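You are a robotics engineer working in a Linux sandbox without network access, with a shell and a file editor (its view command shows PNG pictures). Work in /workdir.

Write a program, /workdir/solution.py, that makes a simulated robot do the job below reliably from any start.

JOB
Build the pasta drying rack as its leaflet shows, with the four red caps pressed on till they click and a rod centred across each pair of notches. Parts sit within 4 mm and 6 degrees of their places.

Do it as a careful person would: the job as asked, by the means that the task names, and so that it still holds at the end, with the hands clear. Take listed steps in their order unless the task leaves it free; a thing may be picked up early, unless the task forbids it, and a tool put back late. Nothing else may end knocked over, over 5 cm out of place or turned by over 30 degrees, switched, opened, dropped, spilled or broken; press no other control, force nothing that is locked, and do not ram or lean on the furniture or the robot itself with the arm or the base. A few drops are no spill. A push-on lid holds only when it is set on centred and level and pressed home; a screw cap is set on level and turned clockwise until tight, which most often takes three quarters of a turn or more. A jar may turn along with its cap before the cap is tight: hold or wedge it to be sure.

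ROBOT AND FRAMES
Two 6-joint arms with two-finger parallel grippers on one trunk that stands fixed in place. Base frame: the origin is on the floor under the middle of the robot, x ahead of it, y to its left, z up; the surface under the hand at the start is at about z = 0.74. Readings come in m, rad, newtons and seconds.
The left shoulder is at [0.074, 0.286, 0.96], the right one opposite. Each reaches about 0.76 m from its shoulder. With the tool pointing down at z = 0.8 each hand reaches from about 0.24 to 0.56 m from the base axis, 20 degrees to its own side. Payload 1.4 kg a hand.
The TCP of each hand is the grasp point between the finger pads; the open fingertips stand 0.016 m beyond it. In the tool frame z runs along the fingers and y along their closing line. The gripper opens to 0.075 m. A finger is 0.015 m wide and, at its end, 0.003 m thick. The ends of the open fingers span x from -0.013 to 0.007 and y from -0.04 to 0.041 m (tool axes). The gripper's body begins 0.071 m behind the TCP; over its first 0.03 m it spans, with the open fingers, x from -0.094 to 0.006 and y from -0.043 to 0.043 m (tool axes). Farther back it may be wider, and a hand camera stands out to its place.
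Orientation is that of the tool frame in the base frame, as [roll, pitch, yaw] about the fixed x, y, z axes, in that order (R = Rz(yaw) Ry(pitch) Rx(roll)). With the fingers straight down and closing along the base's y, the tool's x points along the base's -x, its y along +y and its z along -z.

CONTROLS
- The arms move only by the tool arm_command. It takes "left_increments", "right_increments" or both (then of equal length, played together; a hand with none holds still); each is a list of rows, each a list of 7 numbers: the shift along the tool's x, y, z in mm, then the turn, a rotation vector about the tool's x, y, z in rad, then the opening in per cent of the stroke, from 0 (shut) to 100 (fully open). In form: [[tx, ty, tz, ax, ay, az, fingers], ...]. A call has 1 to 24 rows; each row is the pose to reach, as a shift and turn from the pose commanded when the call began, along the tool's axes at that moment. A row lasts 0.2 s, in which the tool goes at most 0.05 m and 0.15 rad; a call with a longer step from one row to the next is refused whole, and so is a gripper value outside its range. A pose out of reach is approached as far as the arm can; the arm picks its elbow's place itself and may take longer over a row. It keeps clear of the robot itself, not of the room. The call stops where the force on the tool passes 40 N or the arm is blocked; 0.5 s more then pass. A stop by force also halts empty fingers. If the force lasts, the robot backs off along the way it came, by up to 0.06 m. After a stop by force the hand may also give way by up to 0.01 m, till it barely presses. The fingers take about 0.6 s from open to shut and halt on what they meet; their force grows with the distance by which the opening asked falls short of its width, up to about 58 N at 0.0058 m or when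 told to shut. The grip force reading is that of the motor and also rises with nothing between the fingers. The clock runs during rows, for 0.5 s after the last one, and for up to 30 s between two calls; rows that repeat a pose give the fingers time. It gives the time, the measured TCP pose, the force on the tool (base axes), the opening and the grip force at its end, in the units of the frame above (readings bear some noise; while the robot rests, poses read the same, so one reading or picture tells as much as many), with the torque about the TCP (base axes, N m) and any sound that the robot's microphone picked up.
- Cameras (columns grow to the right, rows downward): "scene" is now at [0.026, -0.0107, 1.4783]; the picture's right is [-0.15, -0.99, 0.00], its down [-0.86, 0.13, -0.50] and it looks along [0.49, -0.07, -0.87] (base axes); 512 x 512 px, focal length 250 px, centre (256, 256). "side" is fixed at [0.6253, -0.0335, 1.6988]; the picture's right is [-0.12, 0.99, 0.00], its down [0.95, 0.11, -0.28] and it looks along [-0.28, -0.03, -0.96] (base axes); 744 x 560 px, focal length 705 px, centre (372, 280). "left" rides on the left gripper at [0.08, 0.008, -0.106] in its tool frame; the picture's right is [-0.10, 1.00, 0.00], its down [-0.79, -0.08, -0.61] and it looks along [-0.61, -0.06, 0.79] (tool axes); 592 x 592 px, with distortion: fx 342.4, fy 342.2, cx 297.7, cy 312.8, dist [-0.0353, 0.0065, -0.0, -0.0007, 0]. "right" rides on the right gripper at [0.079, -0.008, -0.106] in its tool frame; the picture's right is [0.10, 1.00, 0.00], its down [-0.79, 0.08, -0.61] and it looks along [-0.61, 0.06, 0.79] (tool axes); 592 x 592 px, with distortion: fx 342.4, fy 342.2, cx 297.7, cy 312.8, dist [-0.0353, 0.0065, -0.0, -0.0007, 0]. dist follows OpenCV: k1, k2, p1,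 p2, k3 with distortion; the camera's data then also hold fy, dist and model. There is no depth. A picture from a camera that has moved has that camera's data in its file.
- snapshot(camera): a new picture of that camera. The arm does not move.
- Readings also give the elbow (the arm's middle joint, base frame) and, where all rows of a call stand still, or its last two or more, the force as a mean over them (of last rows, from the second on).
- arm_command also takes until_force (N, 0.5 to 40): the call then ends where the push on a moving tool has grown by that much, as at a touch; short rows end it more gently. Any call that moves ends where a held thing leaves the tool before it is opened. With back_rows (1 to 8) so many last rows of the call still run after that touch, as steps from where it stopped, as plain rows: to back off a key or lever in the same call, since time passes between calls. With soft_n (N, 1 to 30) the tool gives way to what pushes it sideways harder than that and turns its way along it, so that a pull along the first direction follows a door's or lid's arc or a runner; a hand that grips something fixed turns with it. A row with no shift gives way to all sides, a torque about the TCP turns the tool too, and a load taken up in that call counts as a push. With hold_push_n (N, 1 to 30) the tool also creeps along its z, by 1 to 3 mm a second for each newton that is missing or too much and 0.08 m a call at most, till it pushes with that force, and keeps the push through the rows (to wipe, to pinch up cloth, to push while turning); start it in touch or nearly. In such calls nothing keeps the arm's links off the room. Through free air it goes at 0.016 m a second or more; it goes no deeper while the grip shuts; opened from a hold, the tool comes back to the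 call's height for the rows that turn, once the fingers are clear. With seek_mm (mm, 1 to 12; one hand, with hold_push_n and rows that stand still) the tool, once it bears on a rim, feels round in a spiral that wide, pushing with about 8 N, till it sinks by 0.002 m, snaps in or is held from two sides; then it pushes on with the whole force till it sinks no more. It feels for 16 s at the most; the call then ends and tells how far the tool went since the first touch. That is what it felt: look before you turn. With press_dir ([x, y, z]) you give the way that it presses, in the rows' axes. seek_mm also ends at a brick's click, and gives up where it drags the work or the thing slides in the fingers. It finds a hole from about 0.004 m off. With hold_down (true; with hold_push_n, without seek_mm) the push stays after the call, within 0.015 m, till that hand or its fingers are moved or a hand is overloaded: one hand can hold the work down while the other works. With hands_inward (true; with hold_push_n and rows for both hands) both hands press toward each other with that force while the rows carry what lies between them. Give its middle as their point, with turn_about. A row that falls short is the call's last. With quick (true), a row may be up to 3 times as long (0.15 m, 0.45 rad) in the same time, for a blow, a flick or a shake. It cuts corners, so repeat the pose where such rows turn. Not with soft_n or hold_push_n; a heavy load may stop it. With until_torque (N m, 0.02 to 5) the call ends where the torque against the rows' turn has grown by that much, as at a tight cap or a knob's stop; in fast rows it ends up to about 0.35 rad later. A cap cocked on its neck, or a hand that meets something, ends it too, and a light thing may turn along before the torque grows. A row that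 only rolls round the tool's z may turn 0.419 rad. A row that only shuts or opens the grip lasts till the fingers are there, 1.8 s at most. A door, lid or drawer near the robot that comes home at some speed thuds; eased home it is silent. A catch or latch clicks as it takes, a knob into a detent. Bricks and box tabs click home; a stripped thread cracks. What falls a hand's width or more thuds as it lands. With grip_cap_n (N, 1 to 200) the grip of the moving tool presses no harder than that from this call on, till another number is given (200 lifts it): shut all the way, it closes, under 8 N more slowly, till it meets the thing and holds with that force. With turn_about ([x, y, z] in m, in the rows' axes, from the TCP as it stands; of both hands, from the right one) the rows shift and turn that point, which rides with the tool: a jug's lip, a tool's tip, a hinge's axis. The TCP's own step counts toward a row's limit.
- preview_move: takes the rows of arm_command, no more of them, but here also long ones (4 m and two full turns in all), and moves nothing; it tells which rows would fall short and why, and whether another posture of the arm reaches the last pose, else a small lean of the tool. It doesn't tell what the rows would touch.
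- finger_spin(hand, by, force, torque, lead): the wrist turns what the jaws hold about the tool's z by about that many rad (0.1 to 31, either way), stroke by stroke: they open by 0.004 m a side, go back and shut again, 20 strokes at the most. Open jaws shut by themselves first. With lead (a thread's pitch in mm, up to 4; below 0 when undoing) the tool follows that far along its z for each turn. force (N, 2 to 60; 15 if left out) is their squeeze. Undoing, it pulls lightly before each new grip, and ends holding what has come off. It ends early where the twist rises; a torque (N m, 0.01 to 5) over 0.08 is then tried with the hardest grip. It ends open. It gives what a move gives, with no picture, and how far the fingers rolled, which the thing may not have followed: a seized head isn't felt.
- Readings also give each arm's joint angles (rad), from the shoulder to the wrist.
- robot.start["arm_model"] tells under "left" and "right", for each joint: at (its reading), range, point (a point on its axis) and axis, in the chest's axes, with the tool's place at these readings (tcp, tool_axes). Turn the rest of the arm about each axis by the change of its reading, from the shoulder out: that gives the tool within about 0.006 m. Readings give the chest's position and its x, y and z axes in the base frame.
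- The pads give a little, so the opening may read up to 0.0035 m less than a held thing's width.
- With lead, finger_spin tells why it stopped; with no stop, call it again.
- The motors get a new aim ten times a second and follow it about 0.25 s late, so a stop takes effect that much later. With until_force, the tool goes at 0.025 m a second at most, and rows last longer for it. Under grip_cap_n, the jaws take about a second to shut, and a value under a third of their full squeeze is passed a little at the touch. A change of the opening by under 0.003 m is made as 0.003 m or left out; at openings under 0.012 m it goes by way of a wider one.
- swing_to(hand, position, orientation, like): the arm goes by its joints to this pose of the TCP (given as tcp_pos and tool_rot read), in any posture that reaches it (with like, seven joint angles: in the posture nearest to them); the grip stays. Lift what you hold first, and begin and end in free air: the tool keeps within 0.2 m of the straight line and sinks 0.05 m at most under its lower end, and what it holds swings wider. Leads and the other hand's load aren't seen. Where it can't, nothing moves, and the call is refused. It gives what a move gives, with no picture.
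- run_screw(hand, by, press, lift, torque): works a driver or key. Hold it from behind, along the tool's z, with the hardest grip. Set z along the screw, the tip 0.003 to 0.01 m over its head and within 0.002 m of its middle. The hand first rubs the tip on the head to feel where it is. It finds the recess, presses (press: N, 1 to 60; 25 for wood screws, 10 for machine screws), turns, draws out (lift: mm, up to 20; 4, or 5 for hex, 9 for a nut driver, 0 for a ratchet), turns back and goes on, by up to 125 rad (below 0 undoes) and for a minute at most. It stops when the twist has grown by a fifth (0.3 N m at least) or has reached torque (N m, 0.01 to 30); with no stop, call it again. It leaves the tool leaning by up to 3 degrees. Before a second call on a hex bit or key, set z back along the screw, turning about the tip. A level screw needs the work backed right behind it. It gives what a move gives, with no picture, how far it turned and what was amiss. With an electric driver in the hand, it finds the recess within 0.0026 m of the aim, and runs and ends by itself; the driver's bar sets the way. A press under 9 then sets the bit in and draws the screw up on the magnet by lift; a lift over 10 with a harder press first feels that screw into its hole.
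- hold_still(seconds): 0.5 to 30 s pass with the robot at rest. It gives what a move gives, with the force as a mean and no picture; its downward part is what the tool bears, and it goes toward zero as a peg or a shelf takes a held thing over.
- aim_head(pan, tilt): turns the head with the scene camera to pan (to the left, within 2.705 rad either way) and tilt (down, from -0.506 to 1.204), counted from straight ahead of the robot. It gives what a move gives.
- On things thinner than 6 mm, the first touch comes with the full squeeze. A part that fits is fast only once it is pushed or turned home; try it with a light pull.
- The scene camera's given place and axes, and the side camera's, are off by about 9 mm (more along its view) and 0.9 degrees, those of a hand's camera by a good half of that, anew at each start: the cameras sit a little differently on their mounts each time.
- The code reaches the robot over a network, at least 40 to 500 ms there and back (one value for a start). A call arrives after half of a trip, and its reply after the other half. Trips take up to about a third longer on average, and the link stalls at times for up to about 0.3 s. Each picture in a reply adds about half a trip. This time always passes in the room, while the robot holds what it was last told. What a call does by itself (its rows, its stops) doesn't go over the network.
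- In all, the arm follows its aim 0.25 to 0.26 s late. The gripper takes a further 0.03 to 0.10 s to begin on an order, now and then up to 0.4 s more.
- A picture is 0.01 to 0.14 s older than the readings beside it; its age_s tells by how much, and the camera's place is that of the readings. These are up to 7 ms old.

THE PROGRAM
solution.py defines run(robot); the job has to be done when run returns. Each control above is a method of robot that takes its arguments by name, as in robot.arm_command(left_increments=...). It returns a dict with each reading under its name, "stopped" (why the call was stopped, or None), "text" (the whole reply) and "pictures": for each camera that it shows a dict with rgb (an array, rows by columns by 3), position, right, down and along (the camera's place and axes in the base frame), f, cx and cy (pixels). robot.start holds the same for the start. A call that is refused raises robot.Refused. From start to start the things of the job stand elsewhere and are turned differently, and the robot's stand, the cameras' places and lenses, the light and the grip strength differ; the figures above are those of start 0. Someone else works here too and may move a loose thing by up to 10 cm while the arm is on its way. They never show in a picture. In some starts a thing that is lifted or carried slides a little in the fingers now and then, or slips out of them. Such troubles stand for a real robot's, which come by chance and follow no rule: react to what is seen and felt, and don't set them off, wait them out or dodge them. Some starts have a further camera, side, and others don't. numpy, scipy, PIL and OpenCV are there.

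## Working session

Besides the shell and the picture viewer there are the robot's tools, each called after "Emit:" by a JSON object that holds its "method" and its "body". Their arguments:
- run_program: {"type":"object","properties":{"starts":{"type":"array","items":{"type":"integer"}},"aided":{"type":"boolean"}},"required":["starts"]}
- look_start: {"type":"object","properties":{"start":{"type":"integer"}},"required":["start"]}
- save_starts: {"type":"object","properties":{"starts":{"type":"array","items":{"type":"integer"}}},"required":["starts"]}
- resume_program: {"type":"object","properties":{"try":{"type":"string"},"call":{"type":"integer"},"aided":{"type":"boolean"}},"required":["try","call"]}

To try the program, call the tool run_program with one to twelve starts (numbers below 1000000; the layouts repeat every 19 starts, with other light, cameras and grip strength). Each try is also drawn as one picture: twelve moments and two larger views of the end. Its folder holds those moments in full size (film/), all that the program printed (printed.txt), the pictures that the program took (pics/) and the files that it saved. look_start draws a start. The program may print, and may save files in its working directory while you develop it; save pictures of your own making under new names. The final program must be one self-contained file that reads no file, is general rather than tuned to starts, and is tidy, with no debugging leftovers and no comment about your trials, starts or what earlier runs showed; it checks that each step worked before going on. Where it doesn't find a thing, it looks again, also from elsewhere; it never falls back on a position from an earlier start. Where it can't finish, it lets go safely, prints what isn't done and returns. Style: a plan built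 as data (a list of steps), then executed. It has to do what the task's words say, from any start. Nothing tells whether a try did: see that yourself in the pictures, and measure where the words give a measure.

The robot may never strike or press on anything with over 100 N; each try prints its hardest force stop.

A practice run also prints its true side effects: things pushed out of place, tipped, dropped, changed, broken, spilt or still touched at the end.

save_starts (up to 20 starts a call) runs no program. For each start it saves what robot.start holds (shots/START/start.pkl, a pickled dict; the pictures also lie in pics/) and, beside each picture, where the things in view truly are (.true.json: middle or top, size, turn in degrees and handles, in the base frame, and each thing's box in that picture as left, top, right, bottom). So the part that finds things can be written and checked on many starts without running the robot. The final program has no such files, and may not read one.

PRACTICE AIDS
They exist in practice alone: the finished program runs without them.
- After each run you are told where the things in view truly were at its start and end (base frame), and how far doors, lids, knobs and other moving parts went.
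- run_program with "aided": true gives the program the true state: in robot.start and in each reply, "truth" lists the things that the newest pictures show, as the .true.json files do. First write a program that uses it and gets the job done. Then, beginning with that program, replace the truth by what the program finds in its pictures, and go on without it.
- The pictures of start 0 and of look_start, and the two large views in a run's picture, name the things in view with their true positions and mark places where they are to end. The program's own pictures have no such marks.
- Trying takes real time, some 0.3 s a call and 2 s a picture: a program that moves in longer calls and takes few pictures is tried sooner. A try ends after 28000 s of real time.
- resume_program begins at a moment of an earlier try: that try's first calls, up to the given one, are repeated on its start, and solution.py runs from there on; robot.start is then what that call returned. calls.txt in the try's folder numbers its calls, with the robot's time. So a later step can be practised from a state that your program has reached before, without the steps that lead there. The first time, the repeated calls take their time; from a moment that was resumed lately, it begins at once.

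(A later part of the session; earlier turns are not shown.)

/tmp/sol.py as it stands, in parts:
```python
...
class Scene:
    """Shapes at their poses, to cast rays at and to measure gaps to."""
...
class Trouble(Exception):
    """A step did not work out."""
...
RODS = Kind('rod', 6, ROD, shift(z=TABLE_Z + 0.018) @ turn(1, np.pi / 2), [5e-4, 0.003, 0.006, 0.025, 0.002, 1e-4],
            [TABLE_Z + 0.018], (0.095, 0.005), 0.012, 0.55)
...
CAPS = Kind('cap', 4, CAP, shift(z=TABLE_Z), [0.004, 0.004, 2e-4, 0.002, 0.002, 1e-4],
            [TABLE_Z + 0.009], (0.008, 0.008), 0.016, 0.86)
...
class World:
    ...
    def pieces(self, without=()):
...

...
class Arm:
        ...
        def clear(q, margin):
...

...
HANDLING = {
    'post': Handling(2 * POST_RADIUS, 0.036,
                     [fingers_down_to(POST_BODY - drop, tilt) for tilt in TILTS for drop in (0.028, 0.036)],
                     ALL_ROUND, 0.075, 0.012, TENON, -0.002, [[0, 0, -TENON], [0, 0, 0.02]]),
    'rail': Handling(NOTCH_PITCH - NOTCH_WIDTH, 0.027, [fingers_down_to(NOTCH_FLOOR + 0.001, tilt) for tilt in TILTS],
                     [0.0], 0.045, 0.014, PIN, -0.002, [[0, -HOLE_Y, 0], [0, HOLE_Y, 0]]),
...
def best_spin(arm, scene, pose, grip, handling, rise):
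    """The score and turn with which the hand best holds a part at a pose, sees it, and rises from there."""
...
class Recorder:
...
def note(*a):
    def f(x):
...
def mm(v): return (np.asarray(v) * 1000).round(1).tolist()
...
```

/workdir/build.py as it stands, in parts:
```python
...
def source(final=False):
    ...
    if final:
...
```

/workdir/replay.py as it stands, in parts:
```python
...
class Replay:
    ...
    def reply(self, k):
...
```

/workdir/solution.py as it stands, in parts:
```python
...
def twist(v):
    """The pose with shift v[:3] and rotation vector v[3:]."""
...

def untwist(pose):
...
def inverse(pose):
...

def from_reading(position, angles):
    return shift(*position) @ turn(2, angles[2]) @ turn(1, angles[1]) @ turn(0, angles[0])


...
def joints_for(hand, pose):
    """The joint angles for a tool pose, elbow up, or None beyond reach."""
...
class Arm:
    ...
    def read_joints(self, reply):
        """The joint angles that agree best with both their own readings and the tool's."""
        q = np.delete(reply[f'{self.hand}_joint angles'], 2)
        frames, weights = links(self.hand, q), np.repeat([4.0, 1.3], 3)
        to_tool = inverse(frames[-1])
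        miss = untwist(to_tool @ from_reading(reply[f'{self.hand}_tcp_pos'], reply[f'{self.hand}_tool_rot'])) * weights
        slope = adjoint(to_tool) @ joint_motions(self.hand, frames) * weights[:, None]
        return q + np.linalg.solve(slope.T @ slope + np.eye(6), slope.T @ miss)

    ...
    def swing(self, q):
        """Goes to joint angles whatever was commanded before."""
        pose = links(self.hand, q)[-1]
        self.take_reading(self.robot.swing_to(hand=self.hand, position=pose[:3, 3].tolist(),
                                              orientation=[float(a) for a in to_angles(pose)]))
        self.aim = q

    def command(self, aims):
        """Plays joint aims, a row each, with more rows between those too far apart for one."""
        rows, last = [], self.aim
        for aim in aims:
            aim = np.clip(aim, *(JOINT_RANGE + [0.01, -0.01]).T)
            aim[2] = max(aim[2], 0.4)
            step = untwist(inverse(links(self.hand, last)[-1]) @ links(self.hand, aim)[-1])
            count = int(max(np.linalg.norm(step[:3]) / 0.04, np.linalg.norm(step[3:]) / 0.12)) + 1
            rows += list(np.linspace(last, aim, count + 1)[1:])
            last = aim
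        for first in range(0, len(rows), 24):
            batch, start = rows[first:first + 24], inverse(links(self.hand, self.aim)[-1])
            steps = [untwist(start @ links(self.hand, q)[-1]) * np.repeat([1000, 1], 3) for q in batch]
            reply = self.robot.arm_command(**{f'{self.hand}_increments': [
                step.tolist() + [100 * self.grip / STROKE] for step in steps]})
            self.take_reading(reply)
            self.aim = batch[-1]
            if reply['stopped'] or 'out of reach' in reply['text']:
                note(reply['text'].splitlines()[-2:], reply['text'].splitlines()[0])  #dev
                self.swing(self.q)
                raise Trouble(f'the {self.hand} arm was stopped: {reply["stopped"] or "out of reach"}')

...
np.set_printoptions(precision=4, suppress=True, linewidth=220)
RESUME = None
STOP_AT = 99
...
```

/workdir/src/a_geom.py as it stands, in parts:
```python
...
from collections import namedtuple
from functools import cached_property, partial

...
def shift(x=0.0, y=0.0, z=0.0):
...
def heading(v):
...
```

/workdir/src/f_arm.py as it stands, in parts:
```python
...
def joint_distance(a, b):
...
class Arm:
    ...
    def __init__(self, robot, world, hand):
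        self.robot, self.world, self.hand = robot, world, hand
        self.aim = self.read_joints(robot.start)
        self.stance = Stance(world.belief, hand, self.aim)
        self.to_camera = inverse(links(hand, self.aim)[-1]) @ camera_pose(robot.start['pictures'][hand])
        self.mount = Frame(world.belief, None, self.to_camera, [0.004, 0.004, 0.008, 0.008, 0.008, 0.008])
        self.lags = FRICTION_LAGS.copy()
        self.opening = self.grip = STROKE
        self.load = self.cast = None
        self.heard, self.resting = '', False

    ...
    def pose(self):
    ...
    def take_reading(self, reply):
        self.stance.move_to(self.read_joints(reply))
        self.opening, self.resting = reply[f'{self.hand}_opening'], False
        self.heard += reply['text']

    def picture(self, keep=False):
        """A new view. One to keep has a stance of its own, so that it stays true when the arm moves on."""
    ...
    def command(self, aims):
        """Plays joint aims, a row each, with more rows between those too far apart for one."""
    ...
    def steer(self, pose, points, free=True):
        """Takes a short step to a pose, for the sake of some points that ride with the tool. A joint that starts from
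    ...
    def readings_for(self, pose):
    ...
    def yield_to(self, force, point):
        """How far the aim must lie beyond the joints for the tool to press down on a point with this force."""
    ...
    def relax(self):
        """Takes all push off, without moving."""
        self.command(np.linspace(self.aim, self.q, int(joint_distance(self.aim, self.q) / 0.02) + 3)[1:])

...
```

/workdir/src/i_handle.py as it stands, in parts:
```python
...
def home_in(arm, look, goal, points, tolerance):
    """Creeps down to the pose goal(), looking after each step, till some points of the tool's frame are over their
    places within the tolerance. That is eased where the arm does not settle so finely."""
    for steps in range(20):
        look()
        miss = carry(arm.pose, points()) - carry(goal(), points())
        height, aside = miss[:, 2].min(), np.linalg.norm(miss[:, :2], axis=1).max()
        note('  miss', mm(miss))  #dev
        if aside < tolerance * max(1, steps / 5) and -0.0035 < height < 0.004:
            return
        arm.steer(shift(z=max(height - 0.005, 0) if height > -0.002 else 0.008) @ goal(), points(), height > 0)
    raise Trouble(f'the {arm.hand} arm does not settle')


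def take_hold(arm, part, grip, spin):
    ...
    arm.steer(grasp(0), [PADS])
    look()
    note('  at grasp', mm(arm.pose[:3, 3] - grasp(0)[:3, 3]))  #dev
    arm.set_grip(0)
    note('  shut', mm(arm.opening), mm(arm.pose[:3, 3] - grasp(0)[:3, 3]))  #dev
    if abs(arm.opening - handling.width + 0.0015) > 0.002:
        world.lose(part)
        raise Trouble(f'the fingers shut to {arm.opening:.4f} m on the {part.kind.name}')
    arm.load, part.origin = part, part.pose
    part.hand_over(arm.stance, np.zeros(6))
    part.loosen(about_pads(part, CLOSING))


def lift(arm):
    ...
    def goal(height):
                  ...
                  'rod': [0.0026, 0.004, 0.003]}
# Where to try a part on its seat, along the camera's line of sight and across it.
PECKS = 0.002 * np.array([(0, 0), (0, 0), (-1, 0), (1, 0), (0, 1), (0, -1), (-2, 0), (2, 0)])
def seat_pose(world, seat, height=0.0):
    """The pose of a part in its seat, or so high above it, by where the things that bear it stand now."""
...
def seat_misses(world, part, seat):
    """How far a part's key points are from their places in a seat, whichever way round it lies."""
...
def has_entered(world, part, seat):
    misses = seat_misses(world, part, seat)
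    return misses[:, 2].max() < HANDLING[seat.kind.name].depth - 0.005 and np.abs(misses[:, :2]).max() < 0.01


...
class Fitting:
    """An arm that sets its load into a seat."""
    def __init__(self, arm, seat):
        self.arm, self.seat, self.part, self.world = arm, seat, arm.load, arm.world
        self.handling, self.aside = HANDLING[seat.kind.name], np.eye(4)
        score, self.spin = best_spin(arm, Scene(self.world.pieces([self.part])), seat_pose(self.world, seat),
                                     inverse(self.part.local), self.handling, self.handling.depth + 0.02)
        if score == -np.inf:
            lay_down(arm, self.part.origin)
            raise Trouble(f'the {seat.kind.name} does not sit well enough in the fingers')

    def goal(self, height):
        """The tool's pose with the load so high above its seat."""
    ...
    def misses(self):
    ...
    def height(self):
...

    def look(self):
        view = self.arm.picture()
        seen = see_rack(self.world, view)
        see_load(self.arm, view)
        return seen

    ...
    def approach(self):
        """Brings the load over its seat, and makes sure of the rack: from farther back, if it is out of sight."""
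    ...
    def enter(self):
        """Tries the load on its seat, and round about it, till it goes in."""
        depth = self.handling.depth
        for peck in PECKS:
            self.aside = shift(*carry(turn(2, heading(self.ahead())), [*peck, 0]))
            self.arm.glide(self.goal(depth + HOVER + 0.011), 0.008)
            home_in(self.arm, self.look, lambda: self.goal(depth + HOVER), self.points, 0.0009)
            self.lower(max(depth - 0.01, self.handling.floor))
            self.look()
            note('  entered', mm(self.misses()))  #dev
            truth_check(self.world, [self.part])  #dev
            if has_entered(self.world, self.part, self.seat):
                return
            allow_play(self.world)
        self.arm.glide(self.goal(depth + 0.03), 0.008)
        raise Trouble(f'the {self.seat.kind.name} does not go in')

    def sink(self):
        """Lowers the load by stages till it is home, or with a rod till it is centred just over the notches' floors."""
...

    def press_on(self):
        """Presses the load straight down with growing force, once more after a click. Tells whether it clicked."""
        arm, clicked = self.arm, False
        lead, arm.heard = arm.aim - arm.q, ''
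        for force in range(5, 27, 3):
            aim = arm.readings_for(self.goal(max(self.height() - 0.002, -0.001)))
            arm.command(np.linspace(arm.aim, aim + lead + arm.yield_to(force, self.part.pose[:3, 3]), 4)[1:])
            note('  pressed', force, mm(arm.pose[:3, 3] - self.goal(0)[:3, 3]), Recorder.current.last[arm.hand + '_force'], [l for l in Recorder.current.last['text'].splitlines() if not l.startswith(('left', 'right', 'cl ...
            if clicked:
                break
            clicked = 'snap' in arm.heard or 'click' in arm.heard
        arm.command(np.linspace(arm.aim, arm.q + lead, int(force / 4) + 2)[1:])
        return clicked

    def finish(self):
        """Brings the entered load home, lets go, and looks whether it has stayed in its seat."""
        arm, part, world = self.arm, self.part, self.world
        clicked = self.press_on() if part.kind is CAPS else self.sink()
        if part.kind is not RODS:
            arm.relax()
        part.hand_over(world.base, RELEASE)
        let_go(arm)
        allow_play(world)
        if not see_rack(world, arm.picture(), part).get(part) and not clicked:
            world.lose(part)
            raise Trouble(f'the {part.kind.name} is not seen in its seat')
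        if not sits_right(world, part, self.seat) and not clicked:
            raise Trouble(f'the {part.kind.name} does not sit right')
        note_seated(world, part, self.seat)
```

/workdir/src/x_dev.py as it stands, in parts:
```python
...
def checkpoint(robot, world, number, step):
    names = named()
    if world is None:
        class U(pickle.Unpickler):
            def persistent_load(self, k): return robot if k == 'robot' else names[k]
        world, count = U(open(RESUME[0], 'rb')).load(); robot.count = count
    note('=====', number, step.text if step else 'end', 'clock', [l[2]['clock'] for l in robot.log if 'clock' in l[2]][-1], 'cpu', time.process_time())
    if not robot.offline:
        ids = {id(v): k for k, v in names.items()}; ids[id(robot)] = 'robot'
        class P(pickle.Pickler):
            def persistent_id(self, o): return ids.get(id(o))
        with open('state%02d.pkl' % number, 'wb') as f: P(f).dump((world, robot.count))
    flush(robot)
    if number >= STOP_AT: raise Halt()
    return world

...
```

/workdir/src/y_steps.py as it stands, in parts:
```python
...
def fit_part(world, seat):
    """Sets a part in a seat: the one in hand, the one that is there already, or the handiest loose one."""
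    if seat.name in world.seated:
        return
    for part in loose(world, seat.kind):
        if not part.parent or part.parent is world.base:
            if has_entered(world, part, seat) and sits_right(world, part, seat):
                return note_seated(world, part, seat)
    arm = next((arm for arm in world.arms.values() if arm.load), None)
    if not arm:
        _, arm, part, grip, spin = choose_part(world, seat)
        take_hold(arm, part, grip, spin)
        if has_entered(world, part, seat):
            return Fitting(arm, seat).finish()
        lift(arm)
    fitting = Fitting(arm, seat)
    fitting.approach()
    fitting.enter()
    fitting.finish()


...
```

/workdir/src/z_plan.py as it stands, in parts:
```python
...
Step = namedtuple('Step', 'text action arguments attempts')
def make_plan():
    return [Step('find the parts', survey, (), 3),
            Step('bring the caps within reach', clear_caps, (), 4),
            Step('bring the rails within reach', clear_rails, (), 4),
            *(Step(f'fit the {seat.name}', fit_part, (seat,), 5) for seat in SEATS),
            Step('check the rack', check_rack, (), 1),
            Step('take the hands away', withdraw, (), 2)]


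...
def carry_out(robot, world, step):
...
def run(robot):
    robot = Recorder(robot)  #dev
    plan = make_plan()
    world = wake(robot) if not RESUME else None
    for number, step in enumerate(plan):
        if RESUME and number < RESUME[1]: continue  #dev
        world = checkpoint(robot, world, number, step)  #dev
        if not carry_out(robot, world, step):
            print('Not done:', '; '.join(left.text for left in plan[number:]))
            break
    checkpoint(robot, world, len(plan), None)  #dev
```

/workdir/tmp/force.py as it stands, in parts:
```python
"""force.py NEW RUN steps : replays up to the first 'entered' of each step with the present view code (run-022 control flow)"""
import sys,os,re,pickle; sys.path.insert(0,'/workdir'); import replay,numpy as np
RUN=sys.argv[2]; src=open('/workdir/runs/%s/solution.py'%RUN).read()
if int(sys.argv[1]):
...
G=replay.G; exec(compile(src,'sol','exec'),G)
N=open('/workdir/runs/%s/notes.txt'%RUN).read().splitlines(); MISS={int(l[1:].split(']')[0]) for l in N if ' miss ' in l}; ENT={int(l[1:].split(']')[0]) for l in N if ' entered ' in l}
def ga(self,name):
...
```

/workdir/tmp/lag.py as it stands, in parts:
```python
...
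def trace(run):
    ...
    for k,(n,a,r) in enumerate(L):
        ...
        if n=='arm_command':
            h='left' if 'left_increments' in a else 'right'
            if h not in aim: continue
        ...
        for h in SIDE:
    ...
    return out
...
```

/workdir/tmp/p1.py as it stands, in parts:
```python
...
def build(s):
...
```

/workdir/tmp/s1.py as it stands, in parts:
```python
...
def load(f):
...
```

```bash
cd /workdir; cat > tmp/t9.py <<'E'
"""lead in presses"""
import sys,re,pickle; sys.path.insert(0,'/workdir'); import build, numpy as np
G={}; exec(build.source(),G); globals().update(G)
for run in sys.argv[1:]:
    log=pickle.load(open('/workdir/runs/%s/log.pkl'%run,'rb')); L=open('/workdir/runs/%s/notes.txt'%run).read().splitlines()
    first=int(L[0].split(']')[0][1:]) if 'RESUME = None' not in open('/workdir/runs/%s/solution.py'%run).read() else 0
    cmd={}
    for k,(name,a,r) in enumerate(log):
        if name=='swing_to': cmd[a['hand']]=from_reading(a['position'],a['orientation'])
        if name=='arm_command':
            h='left' if 'left_increments' in a else 'right'
            if h not in cmd: continue
            row=np.array(a[h+'_increments'][-1][:6])/np.repeat([1000,1],3); prev=cmd[h]; cmd[h]=cmd[h]@twist(row)
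            m=from_reading(r[h+'_tcp_pos'],r[h+'_tool_rot']); d=untwist(inverse(m)@cmd[h])
            qa=joints_for(h,cmd[h]); q=np.delete(r[h+'_joint angles'],2)
            if np.linalg.norm(d[:3])>0.035 or r['stopped']: print(run,k+first,h,len(a[h+'_increments']),'step %.1f'%(1000*np.linalg.norm(row[:3])),'lead %.1f mm %.0f mrad'%(1000*np.linalg.norm(d[:3]),1000*np.linalg.norm(d[3:])),(1000*(qa-q)).round() if qa is not None else None,r[h+'_force'],r['stopped'], 'snap' in r['text'])
            if r['stopped']: cmd[h]=m
E
python3 tmp/t9.py 025_start3 022_start2 022_start5 022_start6 017_start0 2>&1 | cut -c1-220
```

```text
025_start3 366 left 3 step 22.5 lead 52.6 mm 179 mrad [ -1.  48.  30. 101.   3.   2.] [4.9, -1.5, 8.8] None False
025_start3 367 left 3 step 21.0 lead 71.6 mm 243 mrad [ -4.  65.  46. 132.   0.   1.] [-0.2, -0.4, 10.8] None False
025_start3 368 left 3 step 19.3 lead 88.8 mm 304 mrad [ -5.  87.  56. 160.   2.   1.] [-1.3, 1.0, 11.5] None False
025_start3 369 left 3 step 18.6 lead 106.2 mm 366 mrad [ -5. 102.  72. 190.   0.  -1.] [-0.1, -0.7, 14.1] None True
025_start3 370 left 3 step 18.4 lead 135.9 mm 477 mrad [ -6. 116.  99. 260.   0.  -6.] [1.6, -1.4, 0.8] stopped in row 3 (left hand): the arm was blocked; the commanded pose is now the measured one False
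025_start3 392 left 3 step 5.4 lead 36.7 mm 126 mrad [ 1. 35. 18. 71. -8. -0.] [0.9, -0.8, 6.0] None False
025_start3 394 left 3 step 5.1 lead 41.4 mm 144 mrad [ 1. 37. 21. 84. -8. 12.] [1.7, -0.6, 5.2] None False
025_start3 396 left 3 step 4.7 lead 45.8 mm 161 mrad [  1.  41.  25.  95. -11.  11.] [-0.3, 1.3, 5.8] None False
025_start3 398 left 3 step 4.6 lead 49.8 mm 177 mrad [  1.  45.  27. 106.  -9.  11.] [-2.4, 0.4, 4.8] None False
025_start3 400 left 2 step 4.3 lead 53.9 mm 192 mrad [  1.  50.  28. 114. -11.  11.] [1.4, -1.1, 7.2] None False
025_start3 402 left 2 step 4.1 lead 58.1 mm 207 mrad [  5.  56.  28. 124.  -9.  11.] [4.7, -2.8, 9.4] None False
025_start3 404 left 5 step 29.0 lead 56.9 mm 170 mrad [ -1.  56.  43.  71. -15.  11.] [0.6, -0.6, 9.7] None False
025_start3 418 left 3 step 5.4 lead 37.3 mm 120 mrad [ 5. 29. 21. 72.  2. 21.] [0.7, -0.7, 3.9] None False
025_start3 420 left 3 step 5.4 lead 42.4 mm 137 mrad [ 3. 32. 26. 80.  0. 17.] [-0.4, 0.8, 4.2] None False
025_start3 422 left 2 step 5.1 lead 47.2 mm 153 mrad [ 2. 37. 24. 94. -2. 15.] [1.8, -0.6, 7.2] None False
025_start3 424 left 2 step 5.0 lead 52.1 mm 173 mrad [  2.  43.  24. 106.  -8.  -2.] [0.1, -0.6, 6.7] None False
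025_start3 426 left 2 step 4.9 lead 56.7 mm 189 mrad [  2.  48.  26. 116. -10.  -1.] [-1.3, 0.9, 5.6] None False
025_start3 428 left 2 step 4.9 lead 61.9 mm 199 mrad [  2.  46.  41. 112. -12.  -4.] [-3.2, 3.2, 4.7] None False
025_start3 430 left 2 step 5.2 lead 67.1 mm 213 mrad [  2.  46.  49. 117. -12.  -4.] [-1.4, 1.2, 6.9] None False
025_start3 432 left 2 step 5.3 lead 72.0 mm 232 mrad [  2.  49.  52. 130. -12.  -2.] [-1.8, 1.7, 8.6] None False
025_start3 434 left 2 step 4.9 lead 76.0 mm 248 mrad [  4.  53.  51. 143. -10.   0.] [-1.5, 1.5, 8.2] None False
025_start3 436 left 2 step 4.5 lead 80.7 mm 264 mrad [  2.  58.  51. 157. -13.   0.] [0.8, 0.5, 8.5] None False
025_start3 438 left 2 step 4.7 lead 90.6 mm 306 mrad [  4.  65.  53. 187. -14.  -7.] [-0.1, 0.2, -0.6] stopped in row 2 (left hand): the arm was blocked; the commanded pose is now the measured one False
025_start3 480 left 2 step 4.9 lead 37.4 mm 131 mrad [ 2. 47. 25. 60.  4. 10.] [-2.1, 0.1, 8.1] None False
025_start3 482 left 2 step 4.8 lead 42.4 mm 150 mrad [ 2. 52. 28. 72.  7. 12.] [-0.8, 0.6, 8.8] None False
025_start3 484 left 3 step 5.2 lead 48.5 mm 171 mrad [ 2. 53. 36. 84.  5. 11.] [0.0, -0.2, 9.8] None False
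025_start3 486 left 3 step 5.9 lead 54.0 mm 190 mrad [ 1. 54. 44. 94.  5. 12.] [-1.8, -0.3, 9.0] None False
025_start3 488 left 3 step 5.7 lead 59.7 mm 211 mrad [  2.  57.  51. 104.   5.  14.] [1.1, -0.1, 12.1] None False
025_start3 490 left 3 step 5.4 lead 64.9 mm 232 mrad [  2.  63.  51. 120.   6.  16.] [-1.7, 0.4, 11.6] None False
025_start3 492 left 3 step 5.2 lead 70.1 mm 257 mrad [  1.  70.  53. 136.   3.  15.] [-0.7, -0.1, 13.4] None False
025_start3 494 left 3 step 5.3 lead 75.3 mm 276 mrad [  1.  70.  58. 149.   1.  10.] [-2.0, 0.9, 11.5] None False
025_start3 496 left 3 step 5.7 lead 80.7 mm 297 mrad [  2.  74.  63. 161.   1.   9.] [0.7, 0.3, 14.0] None False
025_start3 500 left 3 step 14.0 lead 45.5 mm 155 mrad [ 4. 45. 35. 76.  4. -1.] [-0.9, 1.4, 8.4] None False
025_start3 502 left 4 step 11.9 lead 35.9 mm 134 mrad [ 4. 33. 17. 85.  4. -1.] [-1.2, 0.7, 3.6] None False
022_start2 441 left 3 step 20.7 lead 46.6 mm 158 mrad [-1. 38. 37. 84. -1.  1.] [3.3, -2.6, 7.9] None False
022_start2 442 left 3 step 19.2 lead 64.4 mm 219 mrad [ -1.  57.  47. 114.  -1.   3.] [1.6, -1.3, 9.6] None False
022_start2 443 left 3 step 18.0 lead 81.2 mm 276 mrad [ -4.  76.  61. 141.  -2.   3.] [3.6, -1.4, 13.9] None False
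022_start2 444 left 3 step 17.4 lead 96.6 mm 334 mrad [  0.  93.  68. 172.  -0.   3.] [1.4, -0.2, 14.9] None True
022_start2 445 left 3 step 17.1 lead 112.9 mm 395 mrad [  1. 111.  81. 203.   1.   4.] [-3.0, 0.5, 15.6] None False
022_start2 477 right 3 step 12.6 lead 39.3 mm 134 mrad [ 1. 53. 33. 49.  0.  2.] [0.3, 0.0, 9.1] None False
022_start2 478 right 3 step 12.6 lead 51.2 mm 175 mrad [ 1. 72. 41. 64.  1.  2.] [2.0, -0.2, 13.3] None False
022_start2 479 right 3 step 12.1 lead 61.6 mm 212 mrad [ 3. 87. 50. 77.  1.  2.] [-3.2, -1.7, 12.2] None False
022_start2 480 right 3 step 11.5 lead 71.9 mm 249 mrad [  2. 103.  56.  91.  -2.   2.] [1.0, 0.1, 17.4] None True
022_start2 481 right 3 step 11.5 lead 81.7 mm 284 mrad [  2. 116.  67. 101.  -2.   2.] [-0.6, 0.2, 20.1] None False
022_start2 518 right 3 step 14.7 lead 46.8 mm 157 mrad [ 1. 62. 29. 67.  3. -4.] [-4.7, -3.3, 7.1] None False
022_start2 519 right 3 step 14.0 lead 60.6 mm 209 mrad [ 2. 82. 36. 93.  4. -4.] [-0.7, 0.2, 11.3] None False
022_start2 520 right 3 step 14.5 lead 72.9 mm 253 mrad [  2.  96.  46. 110.   9.  -2.] [0.8, 1.4, 16.0] None True
022_start2 521 right 3 step 13.0 lead 84.3 mm 292 mrad [  1. 113.  58. 121.   9.  -5.] [-0.1, 1.6, 18.8] None False
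022_start2 562 right 3 step 10.4 lead 43.0 mm 155 mrad [ 2. 61. 46. 41. 53. -0.] [-2.0, -1.2, 12.8] None False
022_start2 563 right 3 step 10.2 lead 51.6 mm 190 mrad [ 6. 72. 53. 53. 68.  0.] [0.1, 0.4, 16.9] None True
022_start2 564 right 3 step 9.7 lead 60.5 mm 225 mrad [ 2. 84. 62. 61. 83. -0.] [0.7, -0.4, 19.1] None False
022_start5 367 left 3 step 21.1 lead 43.3 mm 141 mrad [-1. 44. 28. 71. -0.  9.] [3.4, -1.7, 8.1] None False
022_start5 368 left 3 step 18.6 lead 60.4 mm 197 mrad [-2. 61. 41. 95. -2.  7.] [-0.4, 0.5, 7.6] None False
022_start5 369 left 3 step 17.7 lead 76.7 mm 251 mrad [ -2.  77.  54. 121.  -4.   5.] [0.4, -0.2, 11.3] None False
022_start5 370 left 3 step 17.2 lead 91.2 mm 304 mrad [ -1.  96.  60. 146.  -6.   5.] [-1.2, -0.1, 14.0] None True
022_start5 371 left 3 step 16.6 lead 106.8 mm 360 mrad [ -3. 117.  69. 176.  -6.   5.] [0.7, 0.2, 18.1] None False
022_start5 404 right 3 step 15.7 lead 36.1 mm 129 mrad [ 3. 39. 34. 57. -5.  1.] [0.2, -0.5, 7.7] None False
022_start5 405 right 3 step 14.8 lead 50.4 mm 180 mrad [ 1. 54. 47. 77. -7.  1.] [1.5, -0.2, 10.1] None False
022_start5 406 right 3 step 14.0 lead 63.5 mm 232 mrad [  4.  76.  53. 105.  -9.   1.] [2.5, 1.0, 13.5] None False
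022_start5 407 right 3 step 13.9 lead 74.8 mm 275 mrad [  2.  91.  63. 121. -12.   2.] [-1.6, -1.0, 14.3] None True
022_start5 408 right 3 step 12.3 lead 86.1 mm 320 mrad [  4. 107.  72. 141. -14.   4.] [2.1, 0.4, 19.5] None False
022_start5 463 left 3 step 16.7 lead 48.5 mm 164 mrad [ 1. 55. 40. 69. -3.  3.] [-0.5, 0.6, 10.4] None False
022_start5 464 left 3 step 16.0 lead 63.6 mm 221 mrad [  2.  69.  51. 101.  -0.   3.] [-2.8, 1.5, 11.7] None False
022_start5 465 left 3 step 15.5 lead 77.1 mm 271 mrad [  2.  83.  61. 127.   2.   3.] [-1.1, 0.4, 15.1] None True
022_start5 466 left 3 step 14.5 lead 90.4 mm 323 mrad [  2.  97.  74. 151.   2.   3.] [-1.6, 2.0, 18.1] None False
022_start5 500 right 3 step 10.1 lead 44.2 mm 169 mrad [ 4. 59. 56. 56. -3.  6.] [1.9, 0.5, 14.2] None False
022_start5 501 right 3 step 9.5 lead 52.2 mm 203 mrad [ 4. 74. 60. 69. -5.  4.] [0.9, -0.3, 15.9] None True
022_start5 502 right 3 step 9.0 lead 60.7 mm 237 mrad [ 3. 87. 71. 81. -7.  6.] [0.9, 0.0, 20.1] None False
022_start6 148 right 3 step 30.3 lead 60.1 mm 193 mrad [ -2.  62.  18. 114.  17.  -2.] [-3.7, -2.6, 5.4] None False
022_start6 415 left 3 step 13.6 lead 37.6 mm 110 mrad [-4. 47. 23. 38.  2. -2.] [-1.7, 2.5, 6.9] None False
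022_start6 416 left 3 step 13.6 lead 46.2 mm 136 mrad [-4. 61. 27. 49.  3. -2.] [-4.4, 2.8, 7.4] None False
022_start6 417 left 3 step 13.2 lead 53.3 mm 162 mrad [-4. 69. 32. 59.  4. -2.] [-2.8, 0.8, 10.1] None False
022_start6 465 right 3 step 14.2 lead 44.8 mm 150 mrad [  1.  58.  36.  57. -10.   3.] [0.7, 0.2, 12.3] None False
022_start6 466 right 3 step 13.5 lead 56.8 mm 194 mrad [  1.  73.  46.  74. -12.   3.] [-1.2, -0.8, 12.4] None False
022_start6 467 right 3 step 12.7 lead 69.0 mm 236 mrad [ -1.  89.  57.  90. -15.   5.] [0.0, 1.1, 16.6] None False
022_start6 468 right 3 step 12.5 lead 78.5 mm 267 mrad [ -2. 101.  71.  95. -17.   6.] [-1.6, -0.5, 18.3] None True
022_start6 469 right 3 step 10.8 lead 88.4 mm 301 mrad [ -2. 117.  79. 104. -17.   6.] [-1.2, 0.2, 19.8] None False
022_start6 503 right 3 step 15.2 lead 48.1 mm 159 mrad [ 2. 56. 40. 63.  2.  3.] [0.4, 0.5, 10.0] None False
022_start6 504 right 3 step 14.2 lead 61.5 mm 205 mrad [ 0. 73. 50. 82.  4.  3.] [-0.8, -0.3, 12.2] None False
022_start6 505 right 3 step 13.7 lead 72.8 mm 245 mrad [ 0. 88. 59. 96.  2.  3.] [-0.8, -0.6, 14.6] None True
022_start6 506 right 3 step 12.9 lead 84.7 mm 286 mrad [  2. 105.  68. 112.   2.   3.] [-0.2, 0.2, 18.7] None False
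022_start6 539 right 3 step 11.7 lead 36.8 mm 126 mrad [ 0. 46. 43. 35.  4. -2.] [-3.6, -1.1, 9.1] None False
022_start6 540 right 3 step 10.8 lead 44.8 mm 154 mrad [ 3. 59. 52. 43.  5.  0.] [-0.8, 1.2, 14.5] None True
022_start6 541 right 3 step 9.3 lead 53.5 mm 189 mrad [ 2. 72. 62. 53.  6.  0.] [-0.3, 0.0, 16.9] None False
```

```bash
cd /workdir; sed -i "s/(1000\*(qa-q)).round() if qa is not None else None,/(1000*(qa-q)).round() if qa is not None else None,qa.round(2),/" tmp/t9.py; python3 tmp/t9.py 025_start3 022_start2 022_start5 2>&1 | grep -E " (369|370|434|436|438|496|444|445|371|466) " | cut -c1-170; grep -B8 -A2 blocked runs/017_start0/notes.txt | cut -c1-200 | head -30; python3 - <<'E'
import pickle
log=pickle.load(open('/workdir/runs/025_start3/log.pkl','rb'))
for k in (369,370,436,438): print(k, log[k][1], log[k][2]['text'])
E
```

```text
025_start3 369 left 3 step 18.6 lead 106.2 mm 366 mrad [ -5. 102.  72. 190.   0.  -1.] [0.44 0.76 1.18 0.97 1.63 0.02] [-0.1, -0.7, 14.1] None True
025_start3 370 left 3 step 18.4 lead 135.9 mm 477 mrad [ -6. 116.  99. 260.   0.  -6.] [0.44 0.78 1.2  1.   1.63 0.02] [1.6, -1.4, 0.8] stopped in row 3 (left hand): the 
025_start3 434 left 2 step 4.9 lead 76.0 mm 248 mrad [  4.  53.  51. 143. -10.   0.] [0.46 0.54 1.46 0.58 1.65 0.02] [-1.5, 1.5, 8.2] None False
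025_start3 436 left 2 step 4.5 lead 80.7 mm 264 mrad [  2.  58.  51. 157. -13.   0.] [0.46 0.54 1.46 0.59 1.65 0.02] [0.8, 0.5, 8.5] None False
025_start3 438 left 2 step 4.7 lead 90.6 mm 306 mrad [  4.  65.  53. 187. -14.  -7.] [0.46 0.55 1.46 0.61 1.65 0.01] [-0.1, 0.2, -0.6] stopped in row 2 (left hand): the a
025_start3 496 left 3 step 5.7 lead 80.7 mm 297 mrad [  2.  74.  63. 161.   1.   9.] [-0.01  0.29  1.73  0.83  1.67  0.09] [0.7, 0.3, 14.0] None False
022_start2 444 left 3 step 17.4 lead 96.6 mm 334 mrad [  0.  93.  68. 172.  -0.   3.] [0.51 0.72 1.21 0.97 1.55 0.02] [1.4, -0.2, 14.9] None True
022_start2 445 left 3 step 17.1 lead 112.9 mm 395 mrad [  1. 111.  81. 203.   1.   4.] [0.51 0.74 1.22 1.   1.55 0.02] [-3.0, 0.5, 15.6] None False
022_start5 369 left 3 step 17.7 lead 76.7 mm 251 mrad [ -2.  77.  54. 121.  -4.   5.] [0.47 0.67 1.22 0.9  1.63 0.1 ] [0.4, -0.2, 11.3] None False
022_start5 370 left 3 step 17.2 lead 91.2 mm 304 mrad [ -1.  96.  60. 146.  -6.   5.] [0.47 0.69 1.23 0.92 1.63 0.1 ] [-1.2, -0.1, 14.0] None True
022_start5 371 left 3 step 16.6 lead 106.8 mm 360 mrad [ -3. 117.  69. 176.  -6.   5.] [0.47 0.7  1.24 0.95 1.63 0.1 ] [0.7, 0.2, 18.1] None False
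022_start5 466 left 3 step 14.5 lead 90.4 mm 323 mrad [  2.  97.  74. 151.   2.   3.] [0.55 0.33 1.76 0.79 1.56 0.01] [-1.6, 2.0, 18.1] None False
[368]   rack ooo..o.
[368]   load True [-0.0, -0.0, 0.0, -0.1, 1.6, 3.5] opening 20
[368]   miss [[0.2, 0.0, 3.4], [0.2, 0.0, 3.4]]
[370]   pressed 6 [-0.0, 1.7, 8.5] [-2.8, 1.3, 3.4] []
[371]   pressed 11 [-0.8, 1.0, 7.8] [2.5, -2.2, 11.8] []
[372]   pressed 16 [-2.4, 2.1, 5.9] [1.7, -1.2, 15.6] []
[373]   pressed 21 [-3.6, 3.0, 3.0] [1.6, -1.6, 20.5] []
[374]   pressed 26 [-3.8, 2.9, -1.5] [1.2, -0.4, 23.6] []
[375] ['stops so far: 1', 'stopped in row 3 (left hand): the arm was blocked; the commanded pose is now the measured one'] clock: 505.6
[376] TROUBLE fit the far left cap the left arm was stopped: stopped in row 3 (left hand): the arm was blocked; the commanded pose is now the measured one
[376] ===== 19 end clock 506.4 cpu 4.697
369 {'left_increments': [[5.488263319864517, 0.09825131650598173, 2.9531697609257446, -0.0007149091036075171, 0.02196478761029551, 0.0011506184057469286, 0.0], [10.989247629260902, 0.20187292500478682, 5.784326620561608, -0.001422787500373013, 0.04392974668292855, 0.002301903562469443, 0.0], [16.50031875082181, 0.31075412668518654, 8.493665349272096, -0.002123593251418264, 0.06589487459539042, 0.0034538930778594545, 0.0]]} clock: 497.6
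left_tcp_pos: [0.5436, 0.0794, 0.9567]
left_tool_rot: [3.1, 0.597, 2.728]
left_force: [-0.1, -0.7, 14.1]
left_torque: [-0.1, -0.2, -0.03]
left_opening: 0.0203
left_gripper_force: 51.5
left_joint angles: [0.445, 0.658, 0.0, 1.11, 0.78, 1.63, 0.026]
left_elbow: [0.2242, 0.2218, 1.1691]
right_tcp_pos: [0.2376, -0.438, 1.0403]
right_tool_rot: [-3.138, 0.204, 2.489]
right_force: [0.5, -0.4, 0.1]
right_torque: [-0.05, 0.0, -0.04]
right_opening: 0.0269
right_gripper_force: 0.1
right_joint angles: [-0.66, -0.169, 0.0, 1.723, 1.386, 1.573, -0.007]
right_elbow: [0.0411, -0.2848, 1.22]
left joints allow a turn about the tool's z of: [2.094, -2.094]
chest position: [-0.0002, -0.0001, 0.9599]
chest axes: [[1.0, 0.0, 0.0003], [0.0, 1.0, 0.0001], [-0.0003, -0.0001, 1.0]]
head pan, tilt: [0.037, 1.026]
heard: snap
370 {'left_increments': [[5.391248889924816, 0.06830919285999437, 2.9885621318692657, -0.0005517382337738851, 0.02221492504863499, 0.0011431311798181197, 0.0], [10.79579465335556, 0.14191403129637514, 5.853817053226185, -0.0010962894352972154, 0.0444301554929627, 0.002283878004567989, 0.0], [16.210927619577543, 0.22070607527191477, 8.595961139887699, -0.0016336512252598805, 0.06664568694542405, 0.0034222856434669535, 0.0]]} clock: 499.3
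left_tcp_pos: [0.5533, 0.0739, 0.9622]
left_tool_rot: [3.105, 0.641, 2.733]
left_force: [1.6, -1.4, 0.8]
left_torque: [-0.06, -0.16, 0.03]
left_opening: 0.0203
left_gripper_force: 50.8
left_joint angles: [0.445, 0.663, 0.0, 1.096, 0.744, 1.63, 0.03]
left_elbow: [0.2249, 0.221, 1.168]
right_tcp_pos: [0.2377, -0.4382, 1.0403]
right_tool_rot: [-3.136, 0.204, 2.489]
right_force: [0.5, -0.1, 0.0]
right_torque: [0.03, 0.0, -0.03]
right_opening: 0.0269
right_gripper_force: 0.1
right_joint angles: [-0.658, -0.169, 0.0, 1.723, 1.384, 1.576, -0.005]
right_elbow: [0.0411, -0.2848, 1.22]
left joints allow a turn about the tool's z of: [2.094, -2.094]
chest position: [0.0, -0.0001, 0.9599]
chest axes: [[1.0, 0.0, 0.0], [0.0, 1.0, 0.0], [0.0, 0.0, 1.0]]
head pan, tilt: [0.037, 1.026]
stops so far: 1
stopped in row 3 (left hand): the arm was blocked; the commanded pose is now the measured one
436 {'left_increments': [[2.157904368967567, -0.048138388979213076, 0.5755919992267433, 9.999335465651516e-05, 0.008478601775526557, 0.0006506980969618356, 0.0], [4.314706125970735, -0.09494741019577813, 1.1336443984506506, 0.0001999751484361975, 0.01695736263500591, 0.0012993217790975096, 0.0]]} clock: 566.3
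left_tcp_pos: [0.5477, 0.0741, 0.9735]
left_tool_rot: [3.07, 0.806, 2.707]
left_force: [0.8, 0.5, 8.5]
left_torque: [0.02, -0.04, 0.0]
left_opening: 0.0203
left_gripper_force: 50.3
left_joint angles: [0.459, 0.487, 0.0, 1.412, 0.436, 1.66, 0.017]
left_elbow: [0.1891, 0.236, 1.193]
right_tcp_pos: [0.2377, -0.4381, 1.0404]
right_tool_rot: [-3.136, 0.204, 2.489]
right_force: [0.1, -0.7, -0.8]
right_torque: [0.0, -0.01, 0.0]
right_opening: 0.0269
right_gripper_force: 0.0
right_joint angles: [-0.658, -0.169, 0.0, 1.723, 1.386, 1.574, -0.005]
right_elbow: [0.0411, -0.2848, 1.22]
left joints allow a turn about the tool's z of: [2.094, -2.094]
chest position: [-0.0001, -0.0001, 0.9599]
chest axes: [[1.0, 0.0, 0.0002], [0.0, 1.0, 0.0], [-0.0002, 0.0, 1.0]]
head pan, tilt: [0.037, 1.026]
stops so far: 1
438 {'left_increments': [[2.280208763773217, 0.005339658813274806, 0.6199776294972814, 0.00023343952852993518, 0.00900668243422257, 0.002433449386429103, 0.0], [4.559154406366561, -0.024411696273263228, 1.2202069702040852, 0.0004751103599940727, 0.018013415798928963, 0.004032085482031812, 0.0]]} clock: 568.5
left_tcp_pos: [0.5518, 0.0733, 0.977]
left_tool_rot: [3.075, 0.829, 2.714]
left_force: [-0.1, 0.2, -0.6]
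left_torque: [-0.03, -0.1, 0.05]
left_opening: 0.0203
left_gripper_force: 51.4
left_joint angles: [0.457, 0.485, 0.0, 1.41, 0.419, 1.66, 0.021]
left_elbow: [0.1889, 0.237, 1.193]
right_tcp_pos: [0.2377, -0.4382, 1.0404]
right_tool_rot: [-3.136, 0.204, 2.489]
right_force: [0.2, -0.3, -0.3]
right_torque: [-0.01, 0.01, -0.01]
right_opening: 0.0269
right_gripper_force: 0.1
right_joint angles: [-0.658, -0.169, 0.0, 1.723, 1.386, 1.574, -0.005]
right_elbow: [0.0411, -0.2848, 1.22]
left joints allow a turn about the tool's z of: [2.094, -2.094]
chest position: [0.0, -0.0001, 0.9599]
chest axes: [[1.0, 0.0, 0.0], [0.0, 1.0, 0.0], [0.0, 0.0, 1.0]]
head pan, tilt: [0.037, 1.026]
stops so far: 2
stopped in row 2 (left hand): the arm was blocked; the commanded pose is now the measured one
```

```bash
cd /workdir; python3 - <<'E'
p='src/i_handle.py'; s=open(p).read()
old=s[s.index("    def press_on(self):"):s.index("    def finish(self):")]
new='''    def press_on(self):
        """Presses the load straight down with growing force till it clicks."""
        arm = self.arm
        lead = np.clip(arm.aim - arm.q, *arm.lags)
        for force in PRESSES:
            if arm.clicked:
                break
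            aim = arm.readings_for(self.goal(max(self.height() - 0.002, -0.001)))
            with suppress(Trouble):
                arm.command([aim + lead + arm.yield_to(force, self.part.pose[:3, 3])])
            note('  pressed', force, mm(arm.pose[:3, 3] - self.goal(0)[:3, 3]), Recorder.current.last[arm.hand + '_force'], [l for l in Recorder.current.last['text'].splitlines() if not l.startswith(('left', 'right', 'clock', 'chest', 'head'))])  #dev

'''
s=s.replace(old,new)
s=s.replace('''        clicked = self.press_on() if part.kind is CAPS else self.sink()
        if part.kind is not RODS:
''','''        (self.press_on if part.kind is CAPS else self.sink)()
        clicked = part.kind is CAPS and arm.clicked
        if part.kind is not RODS:
''')
s=s.replace('''# Where to try a part on its seat''','''PRESSES = (8, 14, 20, 26, 26)
# Where to try a part on its seat''')
s=s.replace('''            return
        arm.steer(shift(z=max(height''','''            return
        if joint_distance(arm.aim, arm.q) > 0.025:
            arm.relax()
            raise Trouble(f'something is in the way of the {arm.hand} hand')
        arm.steer(shift(z=max(height''')
s=s.replace("    arm.load, part.origin = part, part.pose\n","    arm.load, arm.clicked, part.origin = part, False, part.pose\n")
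s=s.replace('''        score, self.spin = best_spin(arm, Scene(self.world.pieces([self.part])), seat_pose(self.world, seat),
                                     inverse(self.part.local), self.handling, self.handling.depth + 0.02)
        if score == -np.inf:
''','''        score, self.spin = best_spin(arm, Scene(self.world.pieces([self.part])), seat_pose(self.world, seat),
                                     inverse(self.part.local), self.handling, self.handling.depth + 0.02)
        if self.is_in():
            self.spin = heading((inverse(seat_pose(self.world, seat)) @ self.part.pose)[:2, 0])
        elif score == -np.inf:
''')
s=s.replace('''    def look(self):
        view = self.arm.picture()
        seen = see_rack''','''    def is_in(self):
        return has_entered(self.world, self.part, self.seat) or self.part.kind is CAPS and self.arm.clicked

    def look(self):
        view = self.arm.picture()
        seen = see_rack''')
s=s.replace('''            if has_entered(self.world, self.part, self.seat):
                return
''','''            if self.is_in():
                return
''')
open(p,'w').write(s)
p='src/a_geom.py'; s=open(p).read()
s=s.replace("from functools","from contextlib import suppress\nfrom functools"); open(p,'w').write(s)
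p='src/f_arm.py'; s=open(p).read()
s=s.replace("self.heard, self.resting = '', False","self.clicked = self.resting = False")
s=s.replace("        self.heard += reply['text']\n","        self.clicked |= 'snap' in reply['text'] or 'click' in reply['text']\n")
s=s.replace("int(joint_distance(self.aim, self.q) / 0.02) + 3)[1:])","int(joint_distance(self.aim, self.q) / 0.015) + 3)[1:])")
open(p,'w').write(s)
p='src/y_steps.py'; s=open(p).read()
s=s.replace('''        if has_entered(world, part, seat):
            return Fitting(arm, seat).finish()
        lift(arm)
    fitting = Fitting(arm, seat)
    fitting.approach()
    fitting.enter()
    fitting.finish()
''','''        if not has_entered(world, part, seat):
            lift(arm)
    fitting = Fitting(arm, seat)
    if not fitting.is_in():
        fitting.approach()
        fitting.enter()
    fitting.finish()
''')
open(p,'w').write(s)
E
grep -n "heard\|clicked" src/*.py | cut -c1-150; python3 - <<'E'
import pickle,glob,collections
c=collections.Counter()
for f in glob.glob('/workdir/runs/02[2-5]*/log.pkl'):
    for n,a,r in pickle.load(open(f,'rb')):
        for l in r.get('text','').splitlines():
            if 'heard' in l or 'click' in l: c[(n,l)]+=1
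print(c)
E
```

```text
src/f_arm.py:27:        self.clicked = self.resting = False
src/f_arm.py:52:        self.clicked |= 'snap' in reply['text'] or 'click' in reply['text']
src/i_handle.py:107:    arm.load, arm.clicked, part.origin = part, False, part.pose
src/i_handle.py:231:        return has_entered(self.world, self.part, self.seat) or self.part.kind is CAPS and self.arm.clicked
src/i_handle.py:290:            if arm.clicked:
src/i_handle.py:301:        clicked = part.kind is CAPS and arm.clicked
src/i_handle.py:307:        if not see_rack(world, arm.picture(), part).get(part) and not clicked:
src/i_handle.py:310:        if not sits_right(world, part, self.seat) and not clicked:
Counter({('arm_command', 'heard: snap'): 16, ('arm_command', 'heard: thud, thud'): 1})
```

```bash
cd /workdir; python3 - <<'E'
p='src/i_handle.py'; s=open(p).read()
s=s.replace('''    misses = seat_misses(world, part, seat)
    return misses[:, 2].max() < HANDLING[seat.kind.name].depth - 0.005 and np.abs(misses[:, :2]).max() < 0.01
''','''    misses = seat_misses(world, part, seat)
    return -0.01 < misses[:, 2].max() < HANDLING[seat.kind.name].depth - 0.005 and np.abs(misses[:, :2]).max() < 0.01
''')
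open(p,'w').write(s)
p='src/z_plan.py'; s=open(p).read()
s=s.replace('''            Step('check the rack', check_rack, (), 1),
            Step('take the hands away', withdraw, (), 2)]
''','''            Step('check the rack', check_rack, (), 1),
            Step('take the hands away', withdraw, (), 3)]
''')
s=s.replace('''            print('Not done:', '; '.join(left.text for left in plan[number:]))
            break
''','''            print('Not done:', '; '.join(left.text for left in plan[number:]))
            world.lost.clear()
            carry_out(robot, world, plan[-1])
            break
''')
open(p,'w').write(s)
E
python3 build.py resume=025_start3:9
```

```text
['[329] ===== 9 fit the far left cap clock 443 cpu 103.2\n']
2056 lines
```

```bash
cd /workdir; python3 - <<'E'
p='src/x_dev.py'; s=open(p).read()
s=s.replace("robot.count = count\n","robot.count = count\n        for a in world.arms.values(): a.__dict__.setdefault('clicked', False)\n")
open(p,'w').write(s)
E
python3 build.py resume=025_start3:9
```

```text
['[329] ===== 9 fit the far left cap clock 443 cpu 103.2\n']
2057 lines
```

Emit:
{"method": "resume_program", "body": {"try": "025_start3", "call": 329, "aided": true}}

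```text
start 3: the program ran to its end; ended at 978 s after 343 calls; force stops 0; side effects: none; picture: runs/026_start3/film.png
truly, at the start (base frame, m): rack base middle [0.474, -0.029, 0.754], turned -101.0 degrees; rack post middle [0.402, -0.215, 0.848], turned -92.0 degrees; rack post middle [0.453, -0.217, 0.848], turned -92.0 degrees; rack post middle [0.505, -0.219, 0.848], turned -92.0 degrees; rack post middle [0.557, -0.221, 0.848], turned -92.0 degrees; notched rail middle [0.337, -0.03, 0.751], turned -91.0 degrees; notched rail middle [0.272, -0.068, 0.751], turned -86.0 degrees; drying rod middle [0.485, 0.284, 0.758], turned -89.0 degrees; drying rod middle [0.485, 0.257, 0.758], turned -89.0 degrees; drying rod middle [0.485, 0.23, 0.758], turned -89.0 degrees; drying rod middle [0.485, 0.203, 0.758], turned -89.0 degrees; drying rod middle [0.486, 0.176, 0.758], turned -89.0 degrees; drying rod middle [0.486, 0.149, 0.758], turned -89.0 degrees; post cap middle [0.323, -0.218, 0.75], turned -2.0 degrees; post cap middle [0.405, -0.304, 0.75], turned 142.0 degrees; post cap middle [0.603, -0.131, 0.75], turned 162.0 degrees
truly, at the end (base frame, m): rack base middle [0.474, -0.029, 0.754], turned -101.0 degrees; rack post middle [0.546, 0.069, 0.849], turned -60.0 degrees; rack post middle [0.505, -0.147, 0.849], turned -74.0 degrees; rack post middle [0.444, 0.089, 0.849], turned -54.0 degrees; rack post middle [0.403, -0.128, 0.849], turned -76.0 degrees; notched rail middle [0.526, -0.04, 0.929], turned -101.0 degrees; notched rail middle [0.424, -0.02, 0.929], turned -101.0 degrees; drying rod middle [0.465, -0.079, 0.935], turned -101.0 degrees; drying rod middle [0.477, -0.013, 0.935], turned -101.0 degrees; drying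 rod middle [0.47, -0.046, 0.935], turned -101.0 degrees; drying rod middle [0.459, -0.11, 0.935], turned -101.0 degrees; drying rod middle [0.482, 0.019, 0.935], turned -101.0 degrees; drying rod middle [0.489, 0.052, 0.935], turned -101.0 degrees; post cap middle [0.546, 0.069, 0.951], turned 48.0 degrees; post cap middle [0.505, -0.147, 0.951], turned 180.0 degrees; post cap middle [0.403, -0.128, 0.951], turned 153.0 degrees
```

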